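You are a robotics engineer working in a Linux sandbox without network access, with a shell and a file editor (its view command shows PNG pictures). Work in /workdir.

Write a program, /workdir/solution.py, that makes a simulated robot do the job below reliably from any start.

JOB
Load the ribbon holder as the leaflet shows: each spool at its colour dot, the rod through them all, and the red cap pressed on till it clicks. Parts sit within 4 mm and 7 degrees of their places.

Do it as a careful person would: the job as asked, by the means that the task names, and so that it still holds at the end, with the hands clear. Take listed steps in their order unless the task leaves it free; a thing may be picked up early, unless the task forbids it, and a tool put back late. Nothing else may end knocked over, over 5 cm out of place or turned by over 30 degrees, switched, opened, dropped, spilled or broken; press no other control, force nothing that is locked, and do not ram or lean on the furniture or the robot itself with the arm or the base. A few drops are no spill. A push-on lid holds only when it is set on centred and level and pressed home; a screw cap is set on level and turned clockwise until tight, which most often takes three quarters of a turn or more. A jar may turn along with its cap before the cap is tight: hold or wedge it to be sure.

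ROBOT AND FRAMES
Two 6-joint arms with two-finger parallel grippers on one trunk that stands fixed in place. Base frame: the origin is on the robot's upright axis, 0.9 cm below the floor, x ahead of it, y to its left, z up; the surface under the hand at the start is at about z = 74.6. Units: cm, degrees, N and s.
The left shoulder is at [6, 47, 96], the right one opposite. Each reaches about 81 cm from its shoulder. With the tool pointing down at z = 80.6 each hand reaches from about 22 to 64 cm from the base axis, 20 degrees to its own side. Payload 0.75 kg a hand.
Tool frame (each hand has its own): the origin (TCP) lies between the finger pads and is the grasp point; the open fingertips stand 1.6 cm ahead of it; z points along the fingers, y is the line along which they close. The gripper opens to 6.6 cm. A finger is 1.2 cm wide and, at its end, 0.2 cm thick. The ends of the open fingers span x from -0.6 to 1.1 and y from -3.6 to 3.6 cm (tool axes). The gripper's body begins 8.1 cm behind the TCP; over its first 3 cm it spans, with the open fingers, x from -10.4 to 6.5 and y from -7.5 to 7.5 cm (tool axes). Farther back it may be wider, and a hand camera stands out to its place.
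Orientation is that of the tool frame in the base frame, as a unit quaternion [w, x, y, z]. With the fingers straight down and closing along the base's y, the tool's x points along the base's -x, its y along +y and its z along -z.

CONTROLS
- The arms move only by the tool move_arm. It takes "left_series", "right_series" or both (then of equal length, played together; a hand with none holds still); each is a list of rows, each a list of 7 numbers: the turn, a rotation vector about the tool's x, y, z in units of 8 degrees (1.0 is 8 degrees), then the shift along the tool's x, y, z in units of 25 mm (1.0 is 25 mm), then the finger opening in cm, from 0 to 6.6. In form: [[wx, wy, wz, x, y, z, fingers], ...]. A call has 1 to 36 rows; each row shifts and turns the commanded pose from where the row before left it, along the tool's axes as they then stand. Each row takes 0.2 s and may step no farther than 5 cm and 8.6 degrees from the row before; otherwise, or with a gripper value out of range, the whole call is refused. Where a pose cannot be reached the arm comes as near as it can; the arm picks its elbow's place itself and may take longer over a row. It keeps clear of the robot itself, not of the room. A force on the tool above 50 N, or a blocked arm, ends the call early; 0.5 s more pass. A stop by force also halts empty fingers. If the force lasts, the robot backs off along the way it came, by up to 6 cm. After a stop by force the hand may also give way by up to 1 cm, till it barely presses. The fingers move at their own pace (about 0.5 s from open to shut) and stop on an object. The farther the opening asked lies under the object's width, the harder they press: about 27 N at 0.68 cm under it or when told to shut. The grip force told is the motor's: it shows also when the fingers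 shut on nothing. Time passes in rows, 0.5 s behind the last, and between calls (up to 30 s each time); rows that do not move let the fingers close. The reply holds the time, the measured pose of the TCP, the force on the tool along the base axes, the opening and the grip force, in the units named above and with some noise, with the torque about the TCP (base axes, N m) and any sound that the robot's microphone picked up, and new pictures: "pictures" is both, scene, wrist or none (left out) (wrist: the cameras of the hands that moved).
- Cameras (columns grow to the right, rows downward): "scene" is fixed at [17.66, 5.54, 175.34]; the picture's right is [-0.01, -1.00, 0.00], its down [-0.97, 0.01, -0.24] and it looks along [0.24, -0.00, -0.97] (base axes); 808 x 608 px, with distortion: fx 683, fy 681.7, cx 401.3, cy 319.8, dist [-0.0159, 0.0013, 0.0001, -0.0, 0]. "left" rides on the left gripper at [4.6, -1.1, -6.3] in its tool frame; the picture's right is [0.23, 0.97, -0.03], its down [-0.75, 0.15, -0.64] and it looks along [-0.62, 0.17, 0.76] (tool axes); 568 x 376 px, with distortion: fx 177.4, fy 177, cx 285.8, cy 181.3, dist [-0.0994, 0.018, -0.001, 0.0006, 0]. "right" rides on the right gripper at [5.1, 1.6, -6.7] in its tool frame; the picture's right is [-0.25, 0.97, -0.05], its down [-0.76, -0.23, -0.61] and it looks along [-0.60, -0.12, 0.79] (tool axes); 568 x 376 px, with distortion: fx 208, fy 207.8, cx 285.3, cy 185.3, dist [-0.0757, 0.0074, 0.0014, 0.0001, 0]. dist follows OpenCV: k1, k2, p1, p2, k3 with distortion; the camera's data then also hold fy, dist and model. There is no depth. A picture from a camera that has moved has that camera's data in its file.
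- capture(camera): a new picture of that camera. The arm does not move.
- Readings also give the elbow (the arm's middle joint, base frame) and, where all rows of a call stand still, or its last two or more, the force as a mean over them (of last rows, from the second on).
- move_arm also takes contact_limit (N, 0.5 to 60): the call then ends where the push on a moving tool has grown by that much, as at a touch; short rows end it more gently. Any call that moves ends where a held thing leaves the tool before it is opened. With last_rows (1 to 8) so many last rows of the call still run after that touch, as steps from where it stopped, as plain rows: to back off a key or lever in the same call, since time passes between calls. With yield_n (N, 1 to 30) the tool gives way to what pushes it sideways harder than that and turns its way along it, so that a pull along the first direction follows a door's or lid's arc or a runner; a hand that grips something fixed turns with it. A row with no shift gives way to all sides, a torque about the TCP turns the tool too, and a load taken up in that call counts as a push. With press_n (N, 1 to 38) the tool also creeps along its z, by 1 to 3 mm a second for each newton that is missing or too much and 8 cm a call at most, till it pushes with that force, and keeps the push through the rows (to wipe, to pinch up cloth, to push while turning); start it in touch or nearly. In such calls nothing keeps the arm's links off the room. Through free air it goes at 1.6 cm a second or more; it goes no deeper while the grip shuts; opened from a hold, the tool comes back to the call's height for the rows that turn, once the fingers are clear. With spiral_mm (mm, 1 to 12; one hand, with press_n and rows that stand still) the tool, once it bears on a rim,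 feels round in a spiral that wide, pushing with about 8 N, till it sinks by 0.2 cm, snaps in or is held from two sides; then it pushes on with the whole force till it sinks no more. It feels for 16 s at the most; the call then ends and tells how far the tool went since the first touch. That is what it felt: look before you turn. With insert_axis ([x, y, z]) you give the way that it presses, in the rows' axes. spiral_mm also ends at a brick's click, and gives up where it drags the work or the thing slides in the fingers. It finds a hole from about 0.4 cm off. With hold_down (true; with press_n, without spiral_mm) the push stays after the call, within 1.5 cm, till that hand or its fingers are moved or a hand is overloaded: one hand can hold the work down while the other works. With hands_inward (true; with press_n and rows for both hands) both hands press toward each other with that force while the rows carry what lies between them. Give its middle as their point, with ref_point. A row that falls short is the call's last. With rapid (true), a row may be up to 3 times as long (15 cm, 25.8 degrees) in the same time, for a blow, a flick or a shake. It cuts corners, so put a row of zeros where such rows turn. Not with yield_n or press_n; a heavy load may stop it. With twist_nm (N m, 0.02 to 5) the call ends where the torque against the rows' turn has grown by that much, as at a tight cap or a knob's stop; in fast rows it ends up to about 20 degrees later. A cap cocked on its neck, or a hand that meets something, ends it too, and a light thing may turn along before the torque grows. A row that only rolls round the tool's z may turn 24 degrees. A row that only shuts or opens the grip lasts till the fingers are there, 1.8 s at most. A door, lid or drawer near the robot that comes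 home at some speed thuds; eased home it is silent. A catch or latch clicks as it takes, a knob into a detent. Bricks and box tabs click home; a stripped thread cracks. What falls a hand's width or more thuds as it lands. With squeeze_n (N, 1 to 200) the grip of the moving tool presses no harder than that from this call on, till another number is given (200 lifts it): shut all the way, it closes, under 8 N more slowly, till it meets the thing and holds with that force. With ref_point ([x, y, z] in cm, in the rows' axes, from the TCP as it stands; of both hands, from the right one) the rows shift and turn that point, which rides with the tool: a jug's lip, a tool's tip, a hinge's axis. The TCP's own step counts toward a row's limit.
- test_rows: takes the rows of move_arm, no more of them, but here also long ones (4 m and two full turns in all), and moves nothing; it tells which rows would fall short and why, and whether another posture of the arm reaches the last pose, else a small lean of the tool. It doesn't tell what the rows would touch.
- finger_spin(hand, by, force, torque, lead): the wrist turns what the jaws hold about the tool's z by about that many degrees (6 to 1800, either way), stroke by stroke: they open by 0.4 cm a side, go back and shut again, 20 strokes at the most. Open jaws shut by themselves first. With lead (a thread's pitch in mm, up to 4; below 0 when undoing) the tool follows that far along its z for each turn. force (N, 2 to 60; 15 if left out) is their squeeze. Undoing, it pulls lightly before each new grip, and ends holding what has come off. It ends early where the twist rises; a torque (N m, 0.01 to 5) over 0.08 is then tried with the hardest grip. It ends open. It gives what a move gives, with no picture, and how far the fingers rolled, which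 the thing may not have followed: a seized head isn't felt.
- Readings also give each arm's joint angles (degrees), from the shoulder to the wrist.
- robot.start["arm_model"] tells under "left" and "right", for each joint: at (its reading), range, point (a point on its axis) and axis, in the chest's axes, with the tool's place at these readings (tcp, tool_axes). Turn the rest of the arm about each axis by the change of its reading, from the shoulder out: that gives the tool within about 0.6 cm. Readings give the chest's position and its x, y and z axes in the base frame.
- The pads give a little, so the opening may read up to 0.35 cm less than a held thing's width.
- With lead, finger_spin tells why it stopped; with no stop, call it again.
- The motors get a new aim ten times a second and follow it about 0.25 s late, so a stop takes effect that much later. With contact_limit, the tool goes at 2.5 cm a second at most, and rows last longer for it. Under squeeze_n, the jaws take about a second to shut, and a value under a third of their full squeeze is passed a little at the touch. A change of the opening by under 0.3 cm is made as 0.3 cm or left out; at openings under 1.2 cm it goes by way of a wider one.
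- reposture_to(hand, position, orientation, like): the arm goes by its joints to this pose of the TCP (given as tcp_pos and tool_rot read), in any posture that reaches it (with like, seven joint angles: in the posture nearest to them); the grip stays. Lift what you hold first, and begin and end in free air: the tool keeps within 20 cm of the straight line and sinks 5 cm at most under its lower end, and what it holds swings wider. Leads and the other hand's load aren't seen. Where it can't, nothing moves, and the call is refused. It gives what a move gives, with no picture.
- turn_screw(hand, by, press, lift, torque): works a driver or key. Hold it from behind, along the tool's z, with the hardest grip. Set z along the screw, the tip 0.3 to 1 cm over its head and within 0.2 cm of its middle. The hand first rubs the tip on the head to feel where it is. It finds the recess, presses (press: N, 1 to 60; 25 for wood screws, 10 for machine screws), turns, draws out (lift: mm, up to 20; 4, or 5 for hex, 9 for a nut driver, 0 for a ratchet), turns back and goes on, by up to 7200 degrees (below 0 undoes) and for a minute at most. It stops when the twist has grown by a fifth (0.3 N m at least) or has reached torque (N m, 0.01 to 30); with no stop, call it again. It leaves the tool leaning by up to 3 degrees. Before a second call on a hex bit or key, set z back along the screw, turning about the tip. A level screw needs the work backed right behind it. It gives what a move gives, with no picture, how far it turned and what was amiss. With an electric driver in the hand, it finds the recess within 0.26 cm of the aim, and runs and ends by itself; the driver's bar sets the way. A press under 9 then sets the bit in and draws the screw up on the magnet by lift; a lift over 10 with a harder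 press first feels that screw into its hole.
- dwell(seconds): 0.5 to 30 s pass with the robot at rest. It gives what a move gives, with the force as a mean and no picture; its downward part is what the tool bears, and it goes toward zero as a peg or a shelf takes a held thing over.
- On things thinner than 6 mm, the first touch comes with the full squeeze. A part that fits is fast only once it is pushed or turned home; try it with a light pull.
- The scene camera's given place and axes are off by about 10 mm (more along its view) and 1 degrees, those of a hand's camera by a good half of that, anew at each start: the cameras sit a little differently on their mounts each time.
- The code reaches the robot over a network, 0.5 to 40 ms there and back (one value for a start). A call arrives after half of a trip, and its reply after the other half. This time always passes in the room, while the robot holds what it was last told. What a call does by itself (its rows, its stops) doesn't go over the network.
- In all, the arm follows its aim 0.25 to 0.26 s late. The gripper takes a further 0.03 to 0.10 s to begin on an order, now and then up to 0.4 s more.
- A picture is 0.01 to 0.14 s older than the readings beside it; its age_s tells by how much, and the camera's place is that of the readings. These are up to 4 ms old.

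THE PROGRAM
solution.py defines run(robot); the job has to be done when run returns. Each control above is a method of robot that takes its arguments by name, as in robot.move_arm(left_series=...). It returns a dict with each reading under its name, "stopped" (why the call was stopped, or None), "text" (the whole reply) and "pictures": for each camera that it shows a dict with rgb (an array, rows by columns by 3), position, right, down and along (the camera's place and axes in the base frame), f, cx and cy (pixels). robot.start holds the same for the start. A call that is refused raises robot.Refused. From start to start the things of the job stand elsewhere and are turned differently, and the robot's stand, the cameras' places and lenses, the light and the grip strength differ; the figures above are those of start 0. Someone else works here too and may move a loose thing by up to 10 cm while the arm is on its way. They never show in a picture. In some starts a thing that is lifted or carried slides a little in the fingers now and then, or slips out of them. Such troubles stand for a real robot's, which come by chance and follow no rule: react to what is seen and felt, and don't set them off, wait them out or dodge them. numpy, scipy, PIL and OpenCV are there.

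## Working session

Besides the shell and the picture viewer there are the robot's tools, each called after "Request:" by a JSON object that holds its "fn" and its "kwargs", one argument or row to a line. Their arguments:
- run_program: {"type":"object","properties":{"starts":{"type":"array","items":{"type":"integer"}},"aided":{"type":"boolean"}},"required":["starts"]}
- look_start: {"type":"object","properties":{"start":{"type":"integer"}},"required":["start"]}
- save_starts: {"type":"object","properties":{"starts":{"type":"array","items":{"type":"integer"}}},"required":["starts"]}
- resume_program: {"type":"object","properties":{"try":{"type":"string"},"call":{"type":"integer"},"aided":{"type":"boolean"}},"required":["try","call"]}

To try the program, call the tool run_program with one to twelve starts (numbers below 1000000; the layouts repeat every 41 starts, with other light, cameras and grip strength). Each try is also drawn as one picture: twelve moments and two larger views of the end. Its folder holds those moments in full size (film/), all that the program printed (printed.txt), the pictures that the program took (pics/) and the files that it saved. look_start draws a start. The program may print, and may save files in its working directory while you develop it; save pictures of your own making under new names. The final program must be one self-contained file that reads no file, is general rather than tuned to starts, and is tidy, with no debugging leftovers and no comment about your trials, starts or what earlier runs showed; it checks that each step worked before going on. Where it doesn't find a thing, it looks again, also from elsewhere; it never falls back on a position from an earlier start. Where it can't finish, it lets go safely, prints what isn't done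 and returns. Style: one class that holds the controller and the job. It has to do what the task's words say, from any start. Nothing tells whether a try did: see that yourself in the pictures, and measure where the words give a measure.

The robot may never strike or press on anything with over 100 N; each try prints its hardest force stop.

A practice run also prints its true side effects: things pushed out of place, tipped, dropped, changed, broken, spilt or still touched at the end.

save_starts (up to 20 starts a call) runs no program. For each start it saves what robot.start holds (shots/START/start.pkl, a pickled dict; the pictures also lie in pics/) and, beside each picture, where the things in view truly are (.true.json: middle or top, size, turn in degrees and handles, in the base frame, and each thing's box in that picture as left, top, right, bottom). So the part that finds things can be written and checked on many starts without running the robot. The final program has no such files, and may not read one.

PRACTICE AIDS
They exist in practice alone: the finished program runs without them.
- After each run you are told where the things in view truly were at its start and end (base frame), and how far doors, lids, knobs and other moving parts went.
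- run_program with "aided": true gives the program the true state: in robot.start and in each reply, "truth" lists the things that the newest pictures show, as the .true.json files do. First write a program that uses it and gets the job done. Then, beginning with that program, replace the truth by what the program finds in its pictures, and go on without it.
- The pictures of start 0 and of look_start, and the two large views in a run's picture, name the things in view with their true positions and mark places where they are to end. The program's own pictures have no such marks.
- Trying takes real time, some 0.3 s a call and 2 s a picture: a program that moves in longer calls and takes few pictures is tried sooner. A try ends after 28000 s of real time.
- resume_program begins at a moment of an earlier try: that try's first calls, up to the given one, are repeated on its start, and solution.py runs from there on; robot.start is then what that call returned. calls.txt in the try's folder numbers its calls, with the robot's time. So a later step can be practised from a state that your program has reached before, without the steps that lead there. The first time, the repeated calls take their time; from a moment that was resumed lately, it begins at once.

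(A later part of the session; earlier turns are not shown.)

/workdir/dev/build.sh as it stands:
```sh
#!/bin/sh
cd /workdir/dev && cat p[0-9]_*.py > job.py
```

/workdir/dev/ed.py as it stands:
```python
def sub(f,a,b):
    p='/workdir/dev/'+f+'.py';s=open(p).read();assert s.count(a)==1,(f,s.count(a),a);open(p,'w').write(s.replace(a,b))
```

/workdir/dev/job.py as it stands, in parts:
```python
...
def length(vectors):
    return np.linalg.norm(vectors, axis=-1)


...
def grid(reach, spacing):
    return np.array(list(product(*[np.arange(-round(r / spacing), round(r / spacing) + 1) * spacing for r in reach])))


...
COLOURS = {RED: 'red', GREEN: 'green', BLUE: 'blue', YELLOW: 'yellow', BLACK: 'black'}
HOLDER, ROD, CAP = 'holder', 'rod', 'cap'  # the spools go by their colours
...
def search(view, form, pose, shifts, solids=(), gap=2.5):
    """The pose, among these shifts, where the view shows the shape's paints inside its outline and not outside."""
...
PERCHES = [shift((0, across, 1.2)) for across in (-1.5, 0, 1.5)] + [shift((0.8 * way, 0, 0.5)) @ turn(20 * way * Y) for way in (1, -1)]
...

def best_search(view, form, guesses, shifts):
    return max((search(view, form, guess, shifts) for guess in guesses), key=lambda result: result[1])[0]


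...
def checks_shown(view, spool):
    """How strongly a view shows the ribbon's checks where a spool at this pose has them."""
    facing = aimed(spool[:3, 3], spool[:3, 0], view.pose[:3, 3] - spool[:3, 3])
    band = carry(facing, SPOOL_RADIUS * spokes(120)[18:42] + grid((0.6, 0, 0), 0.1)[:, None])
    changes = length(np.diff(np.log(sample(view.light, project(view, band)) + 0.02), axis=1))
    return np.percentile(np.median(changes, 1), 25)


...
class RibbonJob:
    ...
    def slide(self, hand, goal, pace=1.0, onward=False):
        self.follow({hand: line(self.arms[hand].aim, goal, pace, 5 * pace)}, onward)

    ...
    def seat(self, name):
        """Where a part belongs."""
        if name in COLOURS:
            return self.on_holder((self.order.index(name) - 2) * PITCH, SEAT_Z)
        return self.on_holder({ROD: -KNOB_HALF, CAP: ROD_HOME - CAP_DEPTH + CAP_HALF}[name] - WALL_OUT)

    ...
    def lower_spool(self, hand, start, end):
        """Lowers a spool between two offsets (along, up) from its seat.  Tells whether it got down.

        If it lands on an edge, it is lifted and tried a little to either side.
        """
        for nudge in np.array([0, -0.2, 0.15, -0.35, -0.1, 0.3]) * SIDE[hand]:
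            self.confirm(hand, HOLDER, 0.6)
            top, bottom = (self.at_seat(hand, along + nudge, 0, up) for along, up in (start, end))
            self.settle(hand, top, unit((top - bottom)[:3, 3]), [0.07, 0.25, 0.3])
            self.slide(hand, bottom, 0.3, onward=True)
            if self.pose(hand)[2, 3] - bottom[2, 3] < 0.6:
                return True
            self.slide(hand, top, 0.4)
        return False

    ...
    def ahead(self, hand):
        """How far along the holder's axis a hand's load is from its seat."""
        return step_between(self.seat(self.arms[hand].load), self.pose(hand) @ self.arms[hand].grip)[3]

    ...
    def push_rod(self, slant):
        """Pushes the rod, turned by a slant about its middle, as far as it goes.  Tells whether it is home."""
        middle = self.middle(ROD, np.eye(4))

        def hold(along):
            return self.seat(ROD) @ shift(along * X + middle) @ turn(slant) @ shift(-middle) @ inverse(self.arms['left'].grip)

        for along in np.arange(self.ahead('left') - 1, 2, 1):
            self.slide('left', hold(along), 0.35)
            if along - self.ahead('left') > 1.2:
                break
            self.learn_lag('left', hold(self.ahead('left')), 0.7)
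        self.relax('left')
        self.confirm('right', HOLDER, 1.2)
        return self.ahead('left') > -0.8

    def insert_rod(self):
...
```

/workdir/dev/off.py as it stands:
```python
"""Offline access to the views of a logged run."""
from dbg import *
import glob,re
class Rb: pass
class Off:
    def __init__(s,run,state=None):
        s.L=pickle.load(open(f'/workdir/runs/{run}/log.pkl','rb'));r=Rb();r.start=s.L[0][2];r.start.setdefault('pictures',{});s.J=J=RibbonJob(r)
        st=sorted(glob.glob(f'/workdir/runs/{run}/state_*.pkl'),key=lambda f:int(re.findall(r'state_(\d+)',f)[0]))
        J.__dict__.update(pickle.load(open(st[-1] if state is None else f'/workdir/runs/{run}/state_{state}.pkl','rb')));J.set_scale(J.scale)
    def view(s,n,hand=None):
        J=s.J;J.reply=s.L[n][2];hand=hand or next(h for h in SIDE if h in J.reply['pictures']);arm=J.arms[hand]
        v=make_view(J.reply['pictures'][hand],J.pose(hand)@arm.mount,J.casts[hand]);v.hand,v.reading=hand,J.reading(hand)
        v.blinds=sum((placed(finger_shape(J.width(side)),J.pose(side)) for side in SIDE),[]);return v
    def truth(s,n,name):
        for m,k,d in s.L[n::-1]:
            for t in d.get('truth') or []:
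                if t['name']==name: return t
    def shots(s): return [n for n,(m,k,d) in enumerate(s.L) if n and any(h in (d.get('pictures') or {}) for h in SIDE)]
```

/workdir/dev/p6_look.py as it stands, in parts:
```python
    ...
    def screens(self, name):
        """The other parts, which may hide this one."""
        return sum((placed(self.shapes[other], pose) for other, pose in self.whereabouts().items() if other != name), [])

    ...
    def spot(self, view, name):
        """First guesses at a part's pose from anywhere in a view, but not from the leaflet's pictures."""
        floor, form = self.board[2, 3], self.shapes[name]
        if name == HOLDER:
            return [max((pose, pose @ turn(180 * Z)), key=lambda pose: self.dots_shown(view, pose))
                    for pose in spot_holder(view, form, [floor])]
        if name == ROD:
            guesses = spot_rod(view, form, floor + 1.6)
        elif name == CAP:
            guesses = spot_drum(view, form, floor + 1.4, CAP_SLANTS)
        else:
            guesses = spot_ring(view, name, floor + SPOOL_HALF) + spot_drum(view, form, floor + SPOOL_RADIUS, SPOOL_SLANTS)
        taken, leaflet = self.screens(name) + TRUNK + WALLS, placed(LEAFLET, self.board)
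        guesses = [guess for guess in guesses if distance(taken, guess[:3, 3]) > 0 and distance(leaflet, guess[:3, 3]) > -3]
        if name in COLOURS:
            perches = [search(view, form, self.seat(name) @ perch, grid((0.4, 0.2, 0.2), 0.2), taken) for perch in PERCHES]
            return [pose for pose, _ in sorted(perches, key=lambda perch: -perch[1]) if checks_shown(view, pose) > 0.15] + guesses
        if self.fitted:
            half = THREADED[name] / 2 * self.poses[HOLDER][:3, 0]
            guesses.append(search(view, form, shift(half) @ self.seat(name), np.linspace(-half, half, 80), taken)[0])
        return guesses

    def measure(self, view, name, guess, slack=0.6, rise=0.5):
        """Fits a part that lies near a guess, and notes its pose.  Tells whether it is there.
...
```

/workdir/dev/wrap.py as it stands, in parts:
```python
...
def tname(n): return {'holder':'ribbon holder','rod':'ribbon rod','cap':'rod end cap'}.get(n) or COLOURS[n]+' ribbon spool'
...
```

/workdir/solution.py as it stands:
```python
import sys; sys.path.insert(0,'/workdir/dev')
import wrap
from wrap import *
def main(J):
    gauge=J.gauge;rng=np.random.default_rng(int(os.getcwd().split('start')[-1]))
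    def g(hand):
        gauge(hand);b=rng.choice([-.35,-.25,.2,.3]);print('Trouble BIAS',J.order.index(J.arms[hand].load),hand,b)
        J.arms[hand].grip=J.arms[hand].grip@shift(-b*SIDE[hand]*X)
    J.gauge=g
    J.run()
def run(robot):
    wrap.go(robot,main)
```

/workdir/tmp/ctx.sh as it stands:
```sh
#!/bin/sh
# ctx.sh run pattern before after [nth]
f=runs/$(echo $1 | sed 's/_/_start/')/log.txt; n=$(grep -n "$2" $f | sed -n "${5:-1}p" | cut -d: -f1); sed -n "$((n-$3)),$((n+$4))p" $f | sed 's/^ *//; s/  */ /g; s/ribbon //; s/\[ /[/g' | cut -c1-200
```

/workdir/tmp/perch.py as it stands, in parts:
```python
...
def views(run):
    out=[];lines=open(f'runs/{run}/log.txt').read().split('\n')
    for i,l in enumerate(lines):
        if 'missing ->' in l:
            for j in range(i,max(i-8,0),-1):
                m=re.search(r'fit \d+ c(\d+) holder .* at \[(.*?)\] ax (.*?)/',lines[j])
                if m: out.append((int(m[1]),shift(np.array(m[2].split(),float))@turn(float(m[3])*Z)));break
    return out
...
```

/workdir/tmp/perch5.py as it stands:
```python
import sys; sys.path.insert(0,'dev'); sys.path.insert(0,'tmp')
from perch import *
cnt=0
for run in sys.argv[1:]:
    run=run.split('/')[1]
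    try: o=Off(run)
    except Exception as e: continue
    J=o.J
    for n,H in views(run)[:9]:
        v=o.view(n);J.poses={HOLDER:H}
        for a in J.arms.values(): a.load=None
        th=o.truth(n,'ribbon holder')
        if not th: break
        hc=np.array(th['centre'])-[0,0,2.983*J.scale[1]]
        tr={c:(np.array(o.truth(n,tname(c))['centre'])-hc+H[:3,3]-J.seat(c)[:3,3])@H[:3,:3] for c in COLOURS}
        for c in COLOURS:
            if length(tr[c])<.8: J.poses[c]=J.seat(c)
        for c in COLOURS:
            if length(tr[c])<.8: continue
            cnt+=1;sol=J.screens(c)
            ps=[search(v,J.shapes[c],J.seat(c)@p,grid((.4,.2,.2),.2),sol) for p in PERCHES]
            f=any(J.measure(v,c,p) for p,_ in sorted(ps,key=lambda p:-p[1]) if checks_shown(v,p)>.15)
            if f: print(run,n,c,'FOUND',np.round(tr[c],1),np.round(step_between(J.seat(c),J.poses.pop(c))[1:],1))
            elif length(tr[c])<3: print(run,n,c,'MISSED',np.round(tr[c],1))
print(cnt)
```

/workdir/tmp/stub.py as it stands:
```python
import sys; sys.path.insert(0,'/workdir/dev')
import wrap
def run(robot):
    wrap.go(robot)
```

View /workdir/runs/022_start104/film.png

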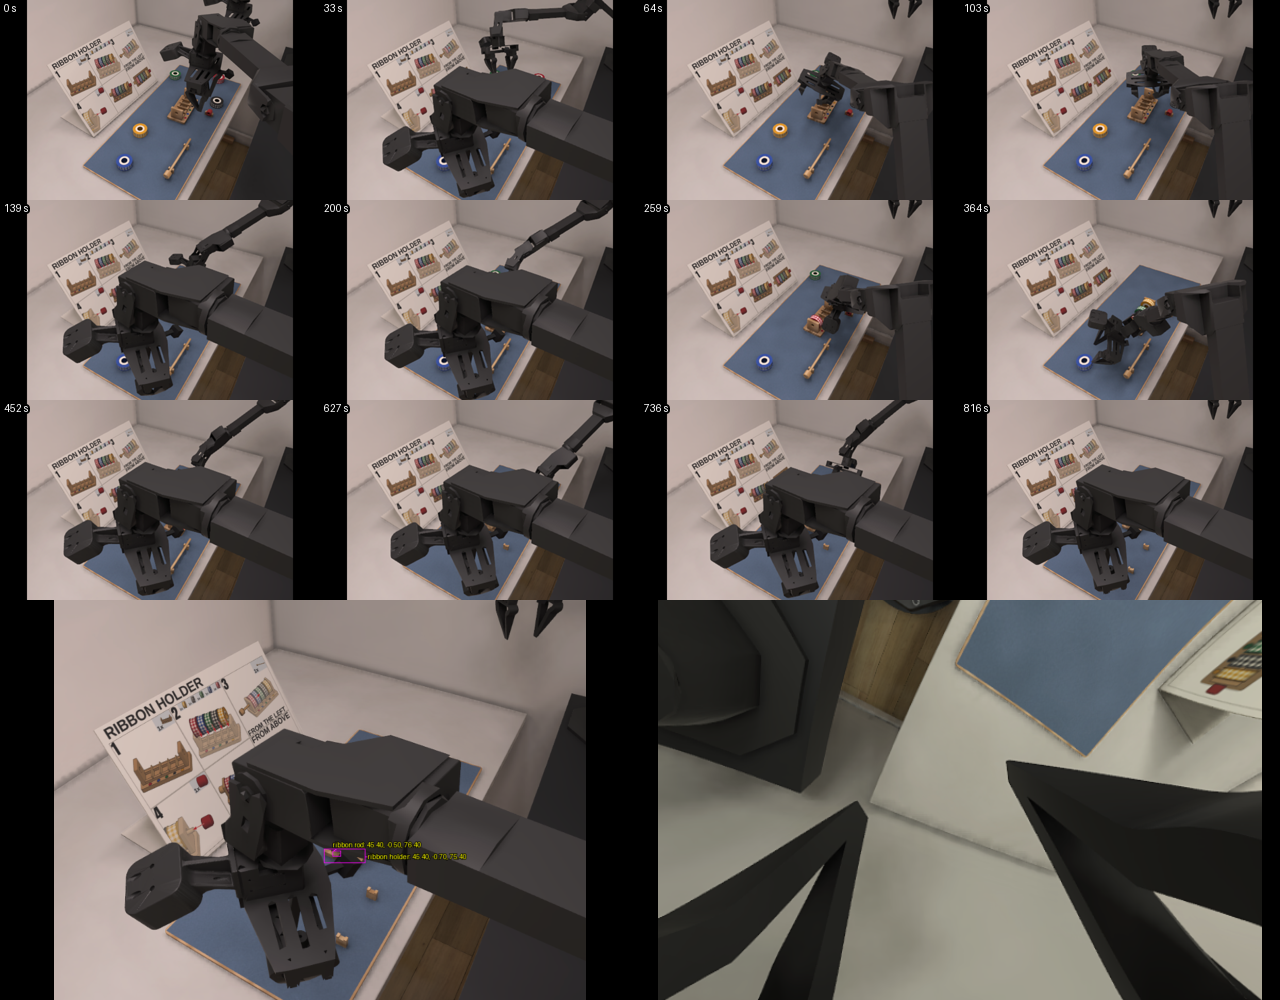

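```bash
cd /workdir && sh tmp/ctx.sh 022_5 RAISED 110 40 | grep -v "travel\|look_at" | cut -c1-150
```

```text
[219] find(rod)
[219] inspect(rod,[38.45 9.64 72.56],20)
fit 118 c221 rod 125 0.83 at [38.69 16.82 72.51] ax -91.9/0.7 d [0. -0.69 0.34 0.34 -0.03 -0.05] err [0.34 -0.5 0.1 ] true yaw -1.0 tilt 90
inspect -> .
find -> .
[221] fetch(rod,['left'],.)
[221] pick(left,rod,.,[38.72 17.73 73.09])
fit 119 c223 rod 99 0.86 at [38.75 16.74 72.54] ax -91.9/0.5 d [-0. 0.16 0. 0.09 0.06 0.03] err [0.4 -0.59 0.11] true yaw -1.0 tilt 90
[223] slide(left,[38.86 20.25 76.79]) ..224 miss [-0.04 -0.08 -0.03] [0.06 0.03 0.38] F [-4.2, 3.4, 3.9]
[224] settle(left,[38.83 19.38 75.57],[0.03 0.87 1.22],0.15) ..225 miss [-0.02 -0.09 0.04] [0.11 -0.05 0.42] F [-3.6, 2.8, 5.3]
fit 120 c226 rod 88 0.81 at [38.73 16.78 72.58] ax -91.9/1.0 d [0. -0.51 0.04 -0.04 -0.01 0.04] err [0.39 -0.54 0.22] true yaw -1.0 tilt 90
[226] slide(left,[38.79 18.57 74.37],0.50) ..227 miss [-0.01 -0.01 0.05] [0. -0.3 -0.15] F [-4.5, 2.5, 4.9]
[227] slide(left,[38.76 17.69 73.16],0.50) ..228 miss [0.05 0.02 -0.03] [-0.07 -0.45 0.01] F [-3.6, 3.0, 4.6]
[228] open_to(left,0.83,0.40) -> 1.89
fetch -> left
[229] line_up(left,right)
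~[230] rod [38.1, 9.8, 72.5] -> [37.5, 9.9, 75.4] yaw -2.0 tilt 90
[229] slide(left,[38.76 17.69 76.16]) ..230 miss [-0.52 0.1 -0.2 ] [-1.21 -0.19 0.19] F [5.6, -2.7, -7.0]
~[231] rod [37.5, 9.9, 75.4] -> [43.3, 20.7, 74.2] yaw 4.0 tilt 91
~[232] rod [43.3, 20.7, 74.2] -> [43.5, 19.2, 74.1] yaw 5.0 tilt 91
[231] settle(left,[44. 27.11 74.88],[0. 1. -0.],0.12) ..233 miss [0.02 0.03 -0.01] [0.16 -0.31 0.15] F [-5.2, 2.2, 3.2]
[233] sight(left,right)
fit 121 c235 holder 144 0.76 at [43.75 0.39 70.44] ax -90.4/0.4 d [-0.3 -0.24 -0.16 0.08 -0.16 -0.29] err [-0.05 -0.71 -0. ] true yaw -89.0 tilt 0
fit 122 c237 holder 117 0.92 at [43.74 0.62 70.57] ax -90.1/0.3 d [0.05 0.11 0.32 -0.24 -0.01 0.13] err [-0.06 -0.48 0.13] true yaw -89.0 tilt 0
fit 123 c237 rod 162 0.95 at [43.88 26.32 74.33] ax -90.4/-1.7 d [-0. 1.52 -0.16 0. -0.15 -0.06] err [0.32 -0.5 0.01] true yaw 6.0 tilt 91
~[238] rod [43.5, 19.3, 74.1] -> [43.5, 17.2, 74.4] yaw -3.0 tilt 89
[237] settle(left,[43.92 25.08 74.72],[0. 1. -0.],.,5) ..242 miss [-0.02 -0.01 0.06] [-0.07 -0.15 -0.1 ] F [-4.8, 2.4, 3.1]
[242] back_holder()
[243] slide(right,[43.74 -7.91 73.99],0.40) ..244 miss [0.01 -0.08 -0.12] [-0.32 -0.38 -0.6 ] F [-6.0, -5.0, 2.8]
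[244] push_rod([0. 0.4 0. ])
~[245] rod [43.4, 17.2, 74.3] -> [42.7, 18.3, 74.2] yaw -3.0 tilt 89
[244] slide(left,[43.92 26.05 74.78],0.35) ..245 miss [-0.53 0.05 -0.07] [-1.15 0.22 1.01] F [7.7, -2.7, -6.6]
~[246] rod [42.7, 18.3, 74.2] -> [43.9, 17.2, 74.3] yaw 1.0 tilt 90
[245] slide(left,[43.92 25.05 74.78],0.35) ..246 miss [0.34 -0.02 0.07] [0.75 -0.27 -0.51] F [-5.3, 1.9, 3.8]
~[247] rod [43.9, 17.2, 74.3] -> [43.7, 16.4, 74.0] yaw 10.0 tilt 92
[246] slide(left,[43.92 24.05 74.79],0.35) ..247 miss [0.19 0.18 -0.01] [0.38 0.03 -0.12] F [-5.3, 3.7, 3.8]
~[248] rod [43.7, 16.4, 74.0] -> [44.0, 16.2, 73.9] yaw 12.0 tilt 92
[247] slide(left,[43.92 23.05 74.79],0.35) ..248 miss [0.35 0.96 -0.09] [0.5 -0.32 -0.94] F [-7.6, 8.5, 4.3]
~[249] holder [43.8, 0.8, 73.3] -> [43.9, 0.4, 73.3] yaw -90.0 tilt 0
~[249] red spool [43.8, 5.7, 74.3] -> [43.9, 5.3, 74.3] yaw 0.0 tilt 90
~[249] green spool [43.8, 3.2, 74.3] -> [43.9, 2.8, 74.3] yaw -180.0 tilt 90
~[249] yellow spool [43.8, 0.8, 74.3] -> [43.9, 0.4, 74.3] yaw -180.0 tilt 90
~[249] blue spool [43.9, -1.6, 74.2] -> [43.9, -2.0, 74.2] yaw -180.0 tilt 90
~[249] black spool [43.9, -4.0, 74.3] -> [44.0, -4.4, 74.3] yaw -180.0 tilt 90
~[249] rod [44.0, 16.2, 73.9] -> [44.1, 15.8, 73.9] yaw 11.0 tilt 92
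[248] slide(left,[43.92 22.05 74.79],0.35) ..249 miss [0.44 1.56 -0.13] [0.79 -0.29 -0.76] F [-7.4, 10.8, 4.7]
[249] relax(left)
fit 124 c251 holder 69 0.99 at [44.11 -0.04 70.57] ax -90.7/-0.0 d [-0.04 0.28 -0.68 0.66 0.37 -0. ] err [0.21 -0.44 0.13] true yaw -90.0 tilt 0
push_rod -> False
[251] push_rod([0. 2.2 0. ])
~[252] rod [44.3, 15.8, 73.9] -> [44.1, 16.4, 74.4] yaw 15.0 tilt 93
[251] slide(left,[44.59 24.57 75.16],0.35) ..252 miss [0.1 -0.43 0.2 ] [0.52 0.52 0.16] F [-0.1, -0.2, -6.6]
~[253] rod [44.1, 16.4, 74.4] -> [44.7, 15.8, 74.1] yaw 19.0 tilt 94
[252] slide(left,[44.57 23.57 75.16],0.35) ..253 miss [0.52 -0.01 0.03] [0.88 -0.12 -0.91] F [-7.4, 6.1, 2.8]
[253] slide(left,[44.56 22.57 75.16],0.35) ..254 miss [0.62 0.98 -0.02] [0.91 -0.29 -0.99] F [-8.6, 10.6, 5.4]
[254] slide(left,[44.55 21.57 75.16],0.35) ..255 miss [0.67 1.71 -0.04] [0.86 -0.28 -1.34] F [-7.3, 12.4, 5.6]
[255] relax(left)
fit 125 c257 holder 69 0.99 at [44.19 -0.31 70.59] ax -91.2/-0.1 d [-0.08 0.05 -0.5 0.27 0.08 0.02] err [0.19 -0.41 0.15] true yaw -90.0 tilt 0
push_rod -> False
[257] push_rod([-0. -1.8 -0. ])
~[258] rod [45.1, 15.5, 74.0] -> [44.3, 16.0, 74.4] yaw -5.0 tilt 89
[257] slide(left,[44.88 24.29 74.61],0.35) ..258 miss [0.07 -0.45 0.21] [0.33 0.74 -0.19] F [-0.7, -1.5, 2.7]
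~[259] rod [44.3, 16.0, 74.4] -> [45.0, 15.8, 74.1] yaw 0.0 tilt 90
[258] slide(left,[44.86 23.29 74.61],0.35) ..259 miss [0.63 0.3 -0.02] [1.12 -0.17 -0.69] F [-5.1, 5.8, 3.6]
[259] slide(left,[44.84 22.29 74.61],0.35) ..260 miss [0.7 1.24 -0.06] [1.48 -0.43 -0.99] F [-6.1, 11.0, 4.0]
[260] relax(left)
fit 126 c262 holder 69 0.99 at [44.24 -0.12 70.62] ax -91.0/-0.1 d [-0.05 0.07 0.22 -0.19 0.05 0.04] err [0.14 -0.42 0.18] true yaw -90.0 tilt 0
push_rod -> False
[262] push_rod([0. 0. 2.])
~[263] rod [45.4, 15.7, 74.1] -> [44.4, 16.5, 74.2] yaw 9.0 tilt 92
[262] slide(left,[44.55 24.52 74.95],0.35) ..263 miss [0.2 -0.23 0.05] [0.5 -0.03 0.31] F [5.4, -2.4, -7.0]
~[264] rod [44.4, 16.5, 74.2] -> [44.8, 15.8, 74.4] yaw 8.0 tilt 91
[263] slide(left,[44.54 23.52 74.95],0.35) ..264 miss [0.41 0.05 0.17] [0.93 0.33 -0.93] F [-7.6, 4.9, 3.7]
~[265] rod [44.8, 15.8, 74.4] -> [45.1, 15.7, 74.2] yaw 11.0 tilt 91
[264] slide(left,[44.52 22.52 74.94],0.35) ..265 miss [0.64 1.02 -0. ] [0.72 -0.1 -1.5 ] F [-8.1, 11.1, 4.2]
~[266] red spool [44.1, 5.2, 74.3] -> [44.3, 4.9, 74.3] yaw -1.0 tilt 90
[265] slide(left,[44.5 21.52 74.94],0.35) ..266 miss [0.74 1.72 -0.06] [1.15 -0.17 -1.53] F [-6.8, 12.2, 4.6]
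[266] relax(left)
fit 127 c268 holder 68 0.99 at [44.4 -0.33 70.62] ax -91.8/-0.2 d [-0.08 0.08 -0.81 0.21 0.16 -0. ] err [0.2 -0.43 0.18] true yaw -91.0 tilt 0
push_rod -> False
[268] push_rod([-0. -0. -2.])
~[269] rod [45.3, 15.4, 74.1] -> [44.8, 16.1, 74.4] yaw 2.0 tilt 91
[268] slide(left,[45.64 24.2 74.97],0.35) ..269 miss [0.13 -0.32 0.16] [0.27 0.28 0.29] F [-7.1, 1.2, 3.4]
~[270] rod [44.8, 16.1, 74.4] -> [45.4, 15.7, 74.3] yaw 4.0 tilt 91
[269] slide(left,[45.61 23.2 74.97],0.35) ..270 miss [0.58 0.39 0. ] [1.02 0.21 -1.18] F [-7.5, 6.4, 3.6]
[270] slide(left,[45.58 22.2 74.97],0.35) ..271 miss [0.74 1.32 -0.07] [1.32 -0.3 -1.08] F [-7.4, 11.2, 4.4]
[271] relax(left)
fit 128 c273 holder 67 1.00 at [44.43 -0.11 70.62] ax -91.2/-0.2 d [-0.07 0.01 0.59 -0.22 0.03 -0. ] err [0.23 -0.41 0.17] true yaw -90.0 tilt 0
push_rod -> False
[273] push_rod([0. 4. 0.])
~[274] rod [45.7, 15.7, 74.1] -> [44.7, 16.5, 74.3] yaw 24.0 tilt 95
[273] slide(left,[45.14 24.45 75.56],0.35) ..274 miss [0.14 -0.26 -0.01] [0.71 0.06 -0.05] F [7.7, -1.3, -6.7]
~[275] rod [44.7, 16.5, 74.3] -> [45.2, 15.7, 74.5] yaw 25.0 tilt 95
[274] slide(left,[45.12 23.45 75.55],0.35) ..275 miss [0.51 0.01 0.22] [0.71 0.04 -0.82] F [-7.5, 5.9, 3.3]
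[275] slide(left,[45.1 22.46 75.55],0.35) ..276 miss [0.62 1.02 -0.02] [0.7 -0.05 -1.07] F [-8.4, 10.8, 4.6]
[276] slide(left,[45.08 21.46 75.55],0.35) ..277 miss [0.65 1.89 -0.04] [0.8 -0.3 -1.13] F [-6.1, 12.4, 4.1]
[277] relax(left)
fit 129 c279 holder 67 0.99 at [44.45 -0.19 70.63] ax -91.3/-0.3 d [-0.04 0.07 -0.09 0.08 0.02 0.02] err [0.15 -0.39 0.19] true yaw -90.0 tilt 0
push_rod -> False
~[280] rod [45.5, 15.6, 74.2] -> [44.7, 18.6, 74.6] yaw 2.0 tilt 90
[279] slide(left,[45.27 27. 75.04],0.50) ..280 miss [0.11 -0.54 0.22] [0.3 0.83 -0.15] F [1.5, -0.8, 3.0]
RAISED the rod does not go through the spools in insert_rod
Trouble: the rod does not go through the spools.
[280] work()
[280] release(right)
[280] open_to(right,4.56,0.31) -> 4.52
[281] slide(right,[43.74 -9.05 78.64]) ..282 miss [-0.42 -0.03 -0.41] [0.68 -0.72 -0.14] F [7.4, 5.8, -6.1]
[282] put_down(left,[38.76 17.69 73.16])
~[283] rod [44.7, 18.6, 74.6] -> [44.5, 18.9, 77.4] yaw 5.0 tilt 91
[282] slide(left,[45.27 27. 78.04]) ..283 miss [-0.04 -0.24 0.09] [-0.26 0.09 -0.04] F [6.7, -1.8, -6.0]
~[285] rod [44.5, 18.9, 77.4] -> [38.5, 9.5, 74.8] yaw 4.0 tilt 91
~[286] rod [38.5, 9.5, 74.8] -> [38.2, 9.7, 72.5] yaw 1.0 tilt 90
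[285] slide(left,[38.76 17.69 72.91],0.40) ..286 miss [0.12 -0.21 0.25] [-0.01 -0.05 0.11] F [-4.3, 3.2, 7.2]
[286] relax(left)
[287] release(left)
[287] open_to(left,3.49,0.31) -> 3.49
[288] slide(left,[38.92 18.65 77.77]) ..289 miss [0.09 -0.12 0.17] [0.36 0.15 0.12] F [5.3, -4.1, -6.5]
[289] missing()
[289] find(holder)
[289] inspect(holder,[44.45 -0.19 70.63],20)
fit 130 c292 holder 111 0.93 at [44.34 0.04 70.54] ax -91.0/-0.2 d [0.27 -0.13 0.35 -0.22 -0.12 -0.1 ] err [0.04 -0.36 0.1 ] true yaw -90.0 tilt 0
inspect -> .
find -> .
missing -> [3, 'rod', 'cap']
[292] seat_spool(3)
[292] find(3)
[292] inspect(3,[43.89 0.48 74.39],20)
fit 131 c295 yellow spool 39 0.49 at [44.43 -0.14 74.64] ax -90.8/0.8 d [0. -0.63 -0.6 0.62 0.54 0.24] err [0.13 -0.54 0.34] true yaw -180.0 tilt 90
fit 132 c295 yellow spool 40 0.49 at [44.43 -0.13 74.7 ] ax -90.8/1.1 d [-0. -1.26 0.23 0.15 0.09 -0.49] err [0.13 -0.53 0.4 ] true yaw -180.0 tilt 90
fit 133 c295 yellow spool 40 0.49 at [44.43 -0.13 74.72] ax -90.8/1.2 d [-0. -1.32 0.24 0.14 -1.01 -0.68] err [0.13 -0.53 0.42] true yaw -180.0 tilt 9
fit 134 c295 yellow spool 43 0.52 at [44.44 -0.13 74.68] ax -90.8/1.0 d [0. -1.16 0.16 0.16 1.19 -0.92] err [0.14 -0.53 0.38] true yaw -180.0 tilt 90
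fit 135 c295 yellow spool 32 0.55 at [44.03 1.38 74.19] ax -92.2/20.0 d [-0. -0.15 -1.16 -0.44 0.06 -0.17] err [-0.27 0.98 -0.11] true yaw -180.0 tilt
inspect -> .
find -> .
[295] fetch(3,.,.)
[295] pick(right,3,.,[43.99 0.33 74.8 ])
```

```bash
cd /workdir && export OMP_NUM_THREADS=1 && cat > tmp/rodstat.py <<'E'
import re,glob,sys
for r in sorted(sum((glob.glob(f'runs/{a}*') for a in sys.argv[1:]),[])):
    try: t=open(r+'/log.txt').read()
    except Exception: continue
    out=[]
    for m in re.finditer(r'push_rod\(\[(.*?)\]\)(.*?)(push_rod -> \w+|RAISED)',t,re.S):
        sl=re.findall(r'slide.*?miss \[(.*?)\] \[(.*?)\]',m[2])
        f=lambda s:' '.join(f'{float(x):+.2f}' for x in s[0].split()[::2])
        out.append(f"{m[3][-4:]} n={len(sl)} "+' | '.join(map(f,sl[:3])) if not out else f'{m[3][-4:]} {len(sl)}')
    if out: print(r[5:].replace('start',''),'; '.join(out))
E
python3 tmp/rodstat.py 014 015 016 018 020 022; sed -i 's/sorted(ps,key=lambda p:-p\[1\])/sorted(ps,key=lambda p:-p[1])[:1]/' tmp/perch5.py; python3 tmp/perch5.py runs/016_start54 runs/020_start108
```

```text
014_12 alse n=18 -0.39 +0.14 | +0.22 -0.15 | +0.02 -0.10; alse 3; alse 4; alse 3; True 6
014_16 True n=20 -0.52 -0.13 | +0.27 +0.09 | +0.11 -0.02
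014_2 True n=20 -0.33 -0.13 | +0.17 +0.02 | +0.10 +0.06
014_25 True n=20 -0.40 +0.10 | +0.27 -0.02 | +0.11 +0.06
014_29 True n=20 -0.43 -0.04 | +0.24 +0.01 | +0.10 -0.01
014_32 True n=19 -0.59 -0.12 | +0.40 +0.05 | +0.11 +0.02
014_36 ISED n=20 -0.21 -0.09 | +0.34 +0.15 | -0.02 +0.06; True 3
014_37 alse n=18 -0.53 -0.04 | +0.33 +0.08 | +0.11 +0.03; True 6
014_39 True n=20 -0.52 +0.01 | +0.38 -0.02 | -0.02 -0.10
014_8 True n=19 -0.35 -0.15 | +0.31 +0.04 | +0.04 +0.10
015_18 alse n=5 -0.29 +0.00 | +0.25 +0.12 | +0.00 +0.03; alse 4; alse 3; alse 4; True 19
015_20 True n=20 -0.46 -0.18 | +0.28 +0.04 | +0.02 -0.06
015_21 alse n=5 -0.51 -0.06 | +0.28 +0.07 | +0.20 +0.03; alse 4; alse 17; True 6
015_23 True n=19 -0.51 -0.08 | +0.13 +0.03 | +0.23 +0.00
015_24 True n=20 -0.34 +0.19 | +0.20 -0.11 | -0.02 -0.10
015_26 True n=19 -0.45 +0.05 | +0.28 +0.02 | +0.09 +0.00
015_9 True n=20 -0.47 -0.19 | +0.23 +0.09 | +0.12 +0.09
016_28 True n=20 -0.49 -0.10 | +0.26 +0.10 | +0.18 +0.05
016_38 ISED n=20 -0.19 +0.11 | +0.18 -0.03 | +0.07 -0.06; True 3
018_101 alse n=18 -0.36 +0.03 | +0.23 -0.02 | +0.12 +0.11; True 5
018_104 True n=20 -0.33 -0.02 | +0.31 +0.01 | +0.03 +0.07
018_105 True n=19 -0.29 -0.01 | +0.19 +0.10 | -0.03 -0.02
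018_106 True n=19 -0.36 +0.12 | +0.17 -0.11 | +0.05 -0.05
018_107 True n=20 -0.37 -0.08 | +0.29 +0.04 | +0.07 -0.01
018_46 True n=19 -0.48 +0.00 | +0.32 +0.10 | +0.17 +0.00
018_55 True n=20 -0.44 +0.04 | +0.20 +0.14 | +0.13 -0.01
020_106 alse n=17 -0.25 +0.22 | +0.25 -0.10 | +0.03 -0.04; True 6
020_108 alse n=18 -0.37 -0.04 | +0.28 -0.03 | +0.12 +0.02; True 6
020_109 True n=20 -0.49 -0.03 | +0.24 -0.04 | +0.11 +0.01
020_110 True n=20 -0.37 -0.02 | +0.28 +0.05 | +0.03 +0.03
020_147 True n=19 -0.39 +0.17 | +0.14 -0.16 | +0.06 -0.17
020_86 True n=20 -0.32 +0.09 | +0.20 +0.10 | +0.01 -0.16
020_97 True n=20 -0.24 +0.13 | +0.22 -0.03 | +0.04 -0.01
022_104 True n=20 -0.50 -0.02 | +0.39 -0.05 | +0.24 -0.07
022_12 alse n=18 -0.29 +0.08 | +0.25 -0.07 | +0.07 -0.12; alse 4; alse 4; alse 4; True 6
022_19 True n=20 -0.23 -0.10 | +0.12 +0.05 | +0.11 -0.08
022_33 alse n=18 -0.32 +0.24 | +0.26 -0.13 | +0.09 -0.01; True 6
022_5 alse n=5 -0.53 -0.07 | +0.34 +0.07 | +0.19 -0.01; alse 4; alse 3; alse 4; alse 3; alse 4; True 19
022_55 True n=20 -0.36 -0.13 | +0.21 -0.06 | +0.07 +0.14
016_start54 92 2 FOUND [-0.1 -1.5  1.2] [ 9.7  0.5 -0.2 -1.5  1.4]
016_start54 103 2 MISSED [-0.1 -1.4  1.2]
016_start54 132 2 MISSED [-0.1 -1.4  1.2]
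016_start54 150 2 MISSED [-0.1 -1.5  1.2]
016_start54 181 2 MISSED [-0.1 -1.5  1.2]
016_start54 213 2 MISSED [-0.1 -1.5  1.2]
016_start54 242 2 MISSED [-0.1 -1.5  1.2]
020_start108 155 2 FOUND [0.7 0.6 0.7] [17.9 -0.5  0.8  0.6  0.7]
020_start108 165 2 FOUND [0.7 0.6 0.7] [19.5 -0.2  0.7  0.6  0.7]
020_start108 175 2 FOUND [0.7 0.6 0.7] [20.2 -0.3  0.7  0.6  0.7]
020_start108 200 2 FOUND [0.7 0.6 0.7] [19.7 -0.3  0.7  0.6  0.7]
020_start108 225 2 FOUND [0.7 0.6 0.7] [20.1 -0.5  0.7  0.6  0.7]
61
```

```bash
cd /workdir && cat > tmp/peck.py <<'E'
import re,glob,sys
for r in sorted(sum((glob.glob(f'runs/{a}*') for a in sys.argv[1:]),[])):
    try: t=open(r+'/log.txt').read()
    except Exception: continue
    out=[]
    for m in re.finditer(r'(?:BIAS (\d) \w+ ([-\d.]+)\s+)?\[\d+\] try_slot\((\w)(.*?)(try_slot -> \w+|RAISED)',t,re.S):
        n=[len(re.findall('settle',b)) for b in m[4].split('lower_spool(')[1:]]
        tl=re.findall(r'spool .*tilt (\d+)',m[4])
        out.append(f"{m[1] or ''}{m[3]}{m[2] or ''}:{'/'.join(map(str,n))}{'' if 'True' in m[5] else ' FAIL'} t{tl[-1] if tl else ''}")
    print(r[5:].replace('start',''),'  '.join(out))
E
python3 tmp/peck.py 022
```

```text
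022_104 0r0.2:1/1 t90  4l0.3:1/1 t90  2r-0.25:1/1 t91  1l0.2:1/1 t90  3r-0.25:1/1 t91
022_12 0r0.2:1/1 t90  4r-0.25:1/1 t90  2l0.3:1/2 t90  1l0.3:1/2 t90  3r-0.35:3/1 t90
022_19 0l0.2:1/2 t91  4r-0.25:1/1 t91  2r-0.25:1/3 t87  1r0.3:2/2 t90  3r-0.25:1/1 t91
022_33 0r0.3:1/1 t90  4r-0.25:1/1 t90  2l-0.25:1/6 t80  1r0.2:1/1 t90  3l0.3:1/2 t90
022_5 0l0.2:1/1 t89  4r0.3:1/2 t90  2r-0.35:1/1 t90  1r0.3:1/2 t90  3l-0.25:3/1 t90
022_55 0l0.3:1/2 t90  4r0.3:1/1 t88  2r0.2:1/2 t90  1l0.3:1/2 t91  3r-0.35:1/1 t91
```

```bash
cd /workdir && sh tmp/ctx.sh 022_33 "BIAS 2" 0 60 | grep -v "travel\|look_at\|^fit" | cut -c1-130
```

```text
Trouble BIAS 2 left -0.25
[139] try_slot(left)
~[140] blue spool [26.9, -3.5, 81.1] -> [35.4, -3.5, 80.9] yaw -179.0 tilt 91
[140] lower_spool(left,(-0.12,5.80),(-0.12,3.70))
~[142] blue spool [35.4, -3.6, 80.9] -> [35.5, -4.0, 80.3] yaw 179.0 tilt 90
~[143] blue spool [35.5, -4.0, 80.3] -> [35.5, -3.7, 80.1] yaw 179.0 tilt 90
[141] settle(left,[36.16 -2.78 80.53],[-0. -0. 1.],.) ..143 miss [0.01 0. -0.06] [0.05 -0.1 -0. ] F [-6.3, 6.6, 2.9]
~[144] blue spool [35.5, -3.7, 80.1] -> [35.6, -3.7, 78.1] yaw 179.0 tilt 90
[143] slide(left,[36.17 -2.77 78.43],0.30) ..144 miss [0.12 0.03 0.01] [0.33 -0.18 0.1 ] F [-5.1, 6.5, 4.0]
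lower_spool -> True
[144] lower_spool(left,(-0.12,1.70),(-0.12,0.10))
~[146] blue spool [35.6, -3.7, 78.1] -> [35.5, -3.6, 76.2] yaw 180.0 tilt 90
[145] settle(left,[36.18 -2.75 76.43],[-0. 0. 1.],.) ..146 miss [0.05 0.03 0.12] [0.09 -0.15 -0.15] F [-5.9, 6.4, 4.0]
~[147] blue spool [35.5, -3.6, 76.2] -> [35.7, -4.1, 75.6] yaw 172.0 tilt 85
[146] slide(left,[36.18 -2.75 74.83],0.30) ..147 miss [0.19 -0.43 1.07] [0.35 1.15 0.4 ] F [-6.3, 8.7, 12.5]
~[148] blue spool [35.7, -4.1, 75.6] -> [35.1, -3.4, 75.7] yaw 169.0 tilt 83
[147] slide(left,[36.18 -2.75 76.43],0.40) ..148 miss [-0.34 0.22 -0.37] [-0.73 -0.27 0.23] F [5.3, -6.5, -6.0]
~[150] blue spool [35.1, -3.4, 75.7] -> [35.4, -3.5, 76.1] yaw 170.0 tilt 83
[149] settle(left,[36.18 -2.55 76.44],[-0. 0. 1.],.) ..151 miss [0.08 -0.04 -0.05] [0.09 -0.03 0.32] F [-6.1, 5.9, 4.7]
~[152] blue spool [35.6, -3.5, 76.0] -> [35.8, -3.9, 75.6] yaw 169.0 tilt 83
[151] slide(left,[36.18 -2.56 74.84],0.30) ..152 miss [0.29 -0.41 1.07] [0.5 0.89 0.4 ] F [-7.3, 7.6, 12.2]
~[153] blue spool [35.8, -3.9, 75.6] -> [35.3, -3.2, 75.9] yaw 167.0 tilt 82
[152] slide(left,[36.18 -2.55 76.44],0.40) ..153 miss [-0.16 0.24 -0.21] [-0.61 -0.41 0.12] F [6.1, -6.1, -7.5]
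~[155] blue spool [35.3, -3.2, 75.9] -> [35.4, -3.7, 76.1] yaw 169.0 tilt 82
[154] settle(left,[36.18 -2.92 76.43],[-0. 0. 1.],.) ..156 miss [-0.01 -0.03 -0.08] [-0.11 -0.08 -0.06] F [-4.9, 6.7, 4.8]
~[157] blue spool [35.5, -3.9, 76.0] -> [35.6, -4.2, 75.5] yaw 167.0 tilt 81
[156] slide(left,[36.18 -2.92 74.83],0.30) ..157 miss [0.16 -0.4 1. ] [0.2 0.76 0.08] F [-6.9, 7.1, 12.6]
~[158] blue spool [35.6, -4.2, 75.5] -> [35.1, -3.6, 76.0] yaw 164.0 tilt 80
[157] slide(left,[36.18 -2.92 76.43],0.40) ..158 miss [-0.43 0.21 -0.11] [-0.82 -0.42 0.36] F [6.4, -6.4, -8.1]
~[160] blue spool [35.0, -3.6, 76.0] -> [35.5, -3.2, 76.3] yaw 165.0 tilt 80
[159] settle(left,[36.16 -2.39 76.45],[-0. 0. 1.],.) ..161 miss [-0.09 0.01 -0.04] [0.09 -0.16 -0.03] F [-5.0, 5.7, 5.4]
~[162] blue spool [35.4, -3.3, 76.1] -> [35.7, -3.8, 75.6] yaw 167.0 tilt 81
[161] slide(left,[36.17 -2.4 74.85],0.30) ..162 miss [0.31 -0.51 1.06] [0.53 1.08 -0.03] F [-7.3, 7.8, 12.3]
~[163] blue spool [35.7, -3.8, 75.6] -> [35.1, -3.2, 75.8] yaw 164.0 tilt 80
[162] slide(left,[36.16 -2.39 76.45],0.40) ..163 miss [-0.29 0.13 -0.33] [-0.78 -0.18 0.32] F [6.1, -6.1, -7.0]
~[165] blue spool [35.2, -3.2, 75.9] -> [35.4, -3.6, 76.0] yaw 166.0 tilt 80
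[164] settle(left,[36.16 -2.66 76.45],[-0. 0. 1.],.) ..165 miss [-0.1 -0. -0.07] [0.27 0.07 -0.06] F [-4.6, 6.6, 4.5]
~[166] blue spool [35.4, -3.6, 76.0] -> [35.6, -4.1, 75.5] yaw 165.0 tilt 80
[165] slide(left,[36.17 -2.66 74.85],0.30) ..166 miss [0.13 -0.54 0.97] [0.15 1.02 0.5 ] F [-5.5, 7.8, 12.2]
~[167] blue spool [35.6, -4.1, 75.5] -> [35.0, -3.5, 75.8] yaw 162.0 tilt 79
[166] slide(left,[36.16 -2.66 76.45],0.40) ..167 miss [-0.42 0.03 -0.33] [-1.09 -0.41 0.34] F [5.9, -5.8, -7.8]
~[169] blue spool [35.0, -3.5, 75.8] -> [35.5, -4.0, 76.1] yaw 163.0 tilt 79
[168] settle(left,[36.17 -3.05 76.45],[-0. 0. 1.],.) ..170 miss [-0.06 -0.03 0.02] [-0.08 0.09 -0.04] F [-4.0, 6.5, 4.3]
~[171] blue spool [35.4, -4.0, 76.1] -> [35.4, -4.4, 75.0] yaw 164.0 tilt 80
[170] slide(left,[36.18 -3.05 74.85],0.30) ..171 miss [-0.09 -0.44 0.48] [0.25 0.58 0.4 ] F [-4.3, 2.5, 4.9]
lower_spool -> True
[171] relax(left)
try_slot -> True
[172] release(left)
~[173] blue spool [35.3, -4.4, 74.9] -> [35.5, -3.9, 74.4] yaw 180.0 tilt 90
[172] open_to(left,6.60,0.31) -> 6.6
[173] slide(left,[36.1 -2.06 79.72]) ..174 miss [-0.04 0.2 -0.06] [-0.04 -0.17 0.06] F [5.5, -7.9, -6.8]
[174] missing()
```

```bash
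cd /workdir && export OMP_NUM_THREADS=1 && python3 - <<'E'
import sys; sys.path.insert(0,'dev')
from ed import sub
sub('p9_job','[0, -0.2, 0.15, -0.35, -0.1, 0.3]','[0, -0.22, 0.3, -0.4]')
sub('p9_job','''as far as it goes.  Tells whether it is home."""''','''as far as it goes, and a little back unless it is home.  Tells which."""''')
sub('p9_job',"np.arange(self.ahead('left') - 1, 2, 1)","np.arange(self.ahead('left') + 0.7, 2, 1)")
sub('p9_job','''        return self.ahead('left') > -0.8
''','''        home = self.ahead('left') > -0.8
        if not home:
            self.slide('left', hold(self.ahead('left') - 1.5), 0.35)
        return home
''')
s=open('dev/p6_look.py').read()
a=s.index("            perches = [search");b=s.index("        if self.fitted:\n            half")
sub('p6_look',s[a:b],'''            perch = best_search(view, form, self.seat(name) @ PERCHES, grid((0.4, 0.2, 0.2), 0.2), taken)
            return [perch, *guesses] if checks_shown(view, perch) > 0.15 else guesses
''')
sub('p4_spot','''def best_search(view, form, guesses, shifts):
    return max((search(view, form, guess, shifts) for guess in guesses), key=lambda result: result[1])[0]''','''def best_search(view, form, guesses, shifts, solids=()):
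    return max((search(view, form, guess, shifts, solids) for guess in guesses), key=lambda result: result[1])[0]''')
E
sh dev/build.sh; cat > tmp/inpl.py <<'E'
import sys; sys.path.insert(0,'dev'); sys.path.insert(0,'tmp')
from perch import *
mx=[]
for run in sys.argv[1:]:
    run=run.split('/')[1]
    try: o=Off(run)
    except Exception as e: continue
    J=o.J
    for n,H in views(run):
        th=o.truth(n,'ribbon holder')
        if not th: break
        v=o.view(n);J.poses={HOLDER:H}
        for a in J.arms.values(): a.load=None
        hc=np.array(th['centre'])-[0,0,2.983*J.scale[1]]
        tr={c:(np.array(o.truth(n,tname(c))['centre'])-hc+H[:3,3]-J.seat(c)[:3,3])@H[:3,:3] for c in COLOURS}
        for c in COLOURS:
            if length(tr[c])<.8: J.poses[c]=J.seat(c)
        J.measure(v,HOLDER,H)
        for c in COLOURS:
            if length(tr[c])<.8: J.poses[c]=J.seat(c)
        for c in COLOURS:
            if length(tr[c])>3: continue
            t,nb=(search(v,J.shapes[c],J.seat(c),grid(r,0.1),J.screens(c))[1] for r in ((0.2,0.3,0),(1.8,0.8,0)))
            k=checks_shown(v,J.seat(c));ok=t*k>.05 and t>.9*nb
            if length(tr[c])<.8: mx.append((t/nb,t*k))
            if not ok or length(tr[c])>.8 or (run,n)==('022_start5',292): print(run,n,c,np.round(tr[c],1),f'{t:.2f} {t/nb:.2f} {t*k:.3f}')
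print(len(mx),np.percentile(mx,[0,.3,1,10],axis=0).round(2).T)
E
timeout 570 python3 tmp/inpl.py runs/016_start54 runs/018* runs/020* runs/022*
```

```text
016_start54 92 2 [-0.1 -1.5  1.2] 0.07 0.36 0.014
016_start54 103 2 [-0.1 -1.4  1.2] 0.17 0.84 0.056
016_start54 132 2 [-0.1 -1.4  1.2] 0.14 0.61 0.052
016_start54 150 2 [-0.1 -1.5  1.2] 0.18 0.84 0.059
016_start54 181 2 [-0.1 -1.5  1.2] 0.17 0.87 0.064
016_start54 213 2 [-0.1 -1.5  1.2] 0.16 0.73 0.047
016_start54 242 2 [-0.1 -1.5  1.2] 0.18 0.90 0.062
016_start54 270 2 [-0.1 -1.5  1.2] 0.19 0.90 0.070
016_start54 298 2 [-0.1 -1.4  1.2] 0.20 0.95 0.075
016_start54 326 2 [-0.1 -1.4  1.2] 0.18 0.86 0.069
016_start54 354 2 [-0.1 -1.3  1.2] 0.19 0.92 0.069
016_start54 381 2 [-0.1 -1.4  1.2] 0.14 0.74 0.049
016_start54 409 2 [-0.1 -1.3  1.2] 0.18 0.72 0.068
018_start104 372 3 [ 0.1 -0.1  0.2] 0.34 1.00 0.047
020_start108 155 2 [0.7 0.6 0.7] 0.06 0.35 0.007
020_start108 165 2 [0.7 0.6 0.7] 0.06 0.39 0.006
020_start108 175 2 [0.7 0.6 0.7] 0.06 0.32 0.006
020_start108 200 2 [0.7 0.6 0.7] 0.07 0.36 0.008
020_start108 225 2 [0.7 0.6 0.7] 0.07 0.40 0.008
020_start108 250 2 [0.7 0.6 0.7] 0.07 0.39 0.009
020_start108 275 2 [0.7 0.6 0.7] 0.06 0.34 0.006
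020_start86 135 3 [ 0.1 -0.   0.2] 0.15 1.00 0.040
020_start86 165 3 [ 0.1 -0.1  0.2] 0.17 1.00 0.043
020_start86 195 3 [-0.  -0.   0.2] 0.15 0.96 0.039
020_start86 225 3 [-0.   0.   0.2] 0.14 1.00 0.037
020_start86 296 3 [0.1 0.  0.2] 0.17 1.00 0.046
020_start86 390 3 [-0.  -0.1  0.2] 0.15 1.00 0.039
022_start33 238 3 [ 0.  -0.   0.1] 0.23 1.00 0.049
022_start33 384 3 [ 0.  -0.   0.1] 0.20 1.00 0.039
022_start5 292 0 [-0.1 -0.1  0.2] 0.48 1.00 0.198
022_start5 292 1 [-0.1 -0.   0.2] 0.39 1.00 0.166
022_start5 292 2 [0.  0.  0.1] 0.41 1.00 0.181
022_start5 292 3 [0.  0.  0.2] 0.31 1.00 0.067
022_start5 292 4 [0.  0.1 0.1] 0.41 0.95 0.241
635 [[0.93 0.95 0.97 1.  ]
 [0.04 0.04 0.05 0.09]]
```

```bash
cd /workdir && python3 - <<'E'
import sys; sys.path.insert(0,'dev')
from ed import sub
sub('p9_job','shown > 0.05 and','shown > 0.03 and')
E
sh dev/build.sh; cp tmp/stub.py solution.py; df -h /workdir | tail -1
```

```text
/dev/vda        252G  8.8G   73G  11% /
```

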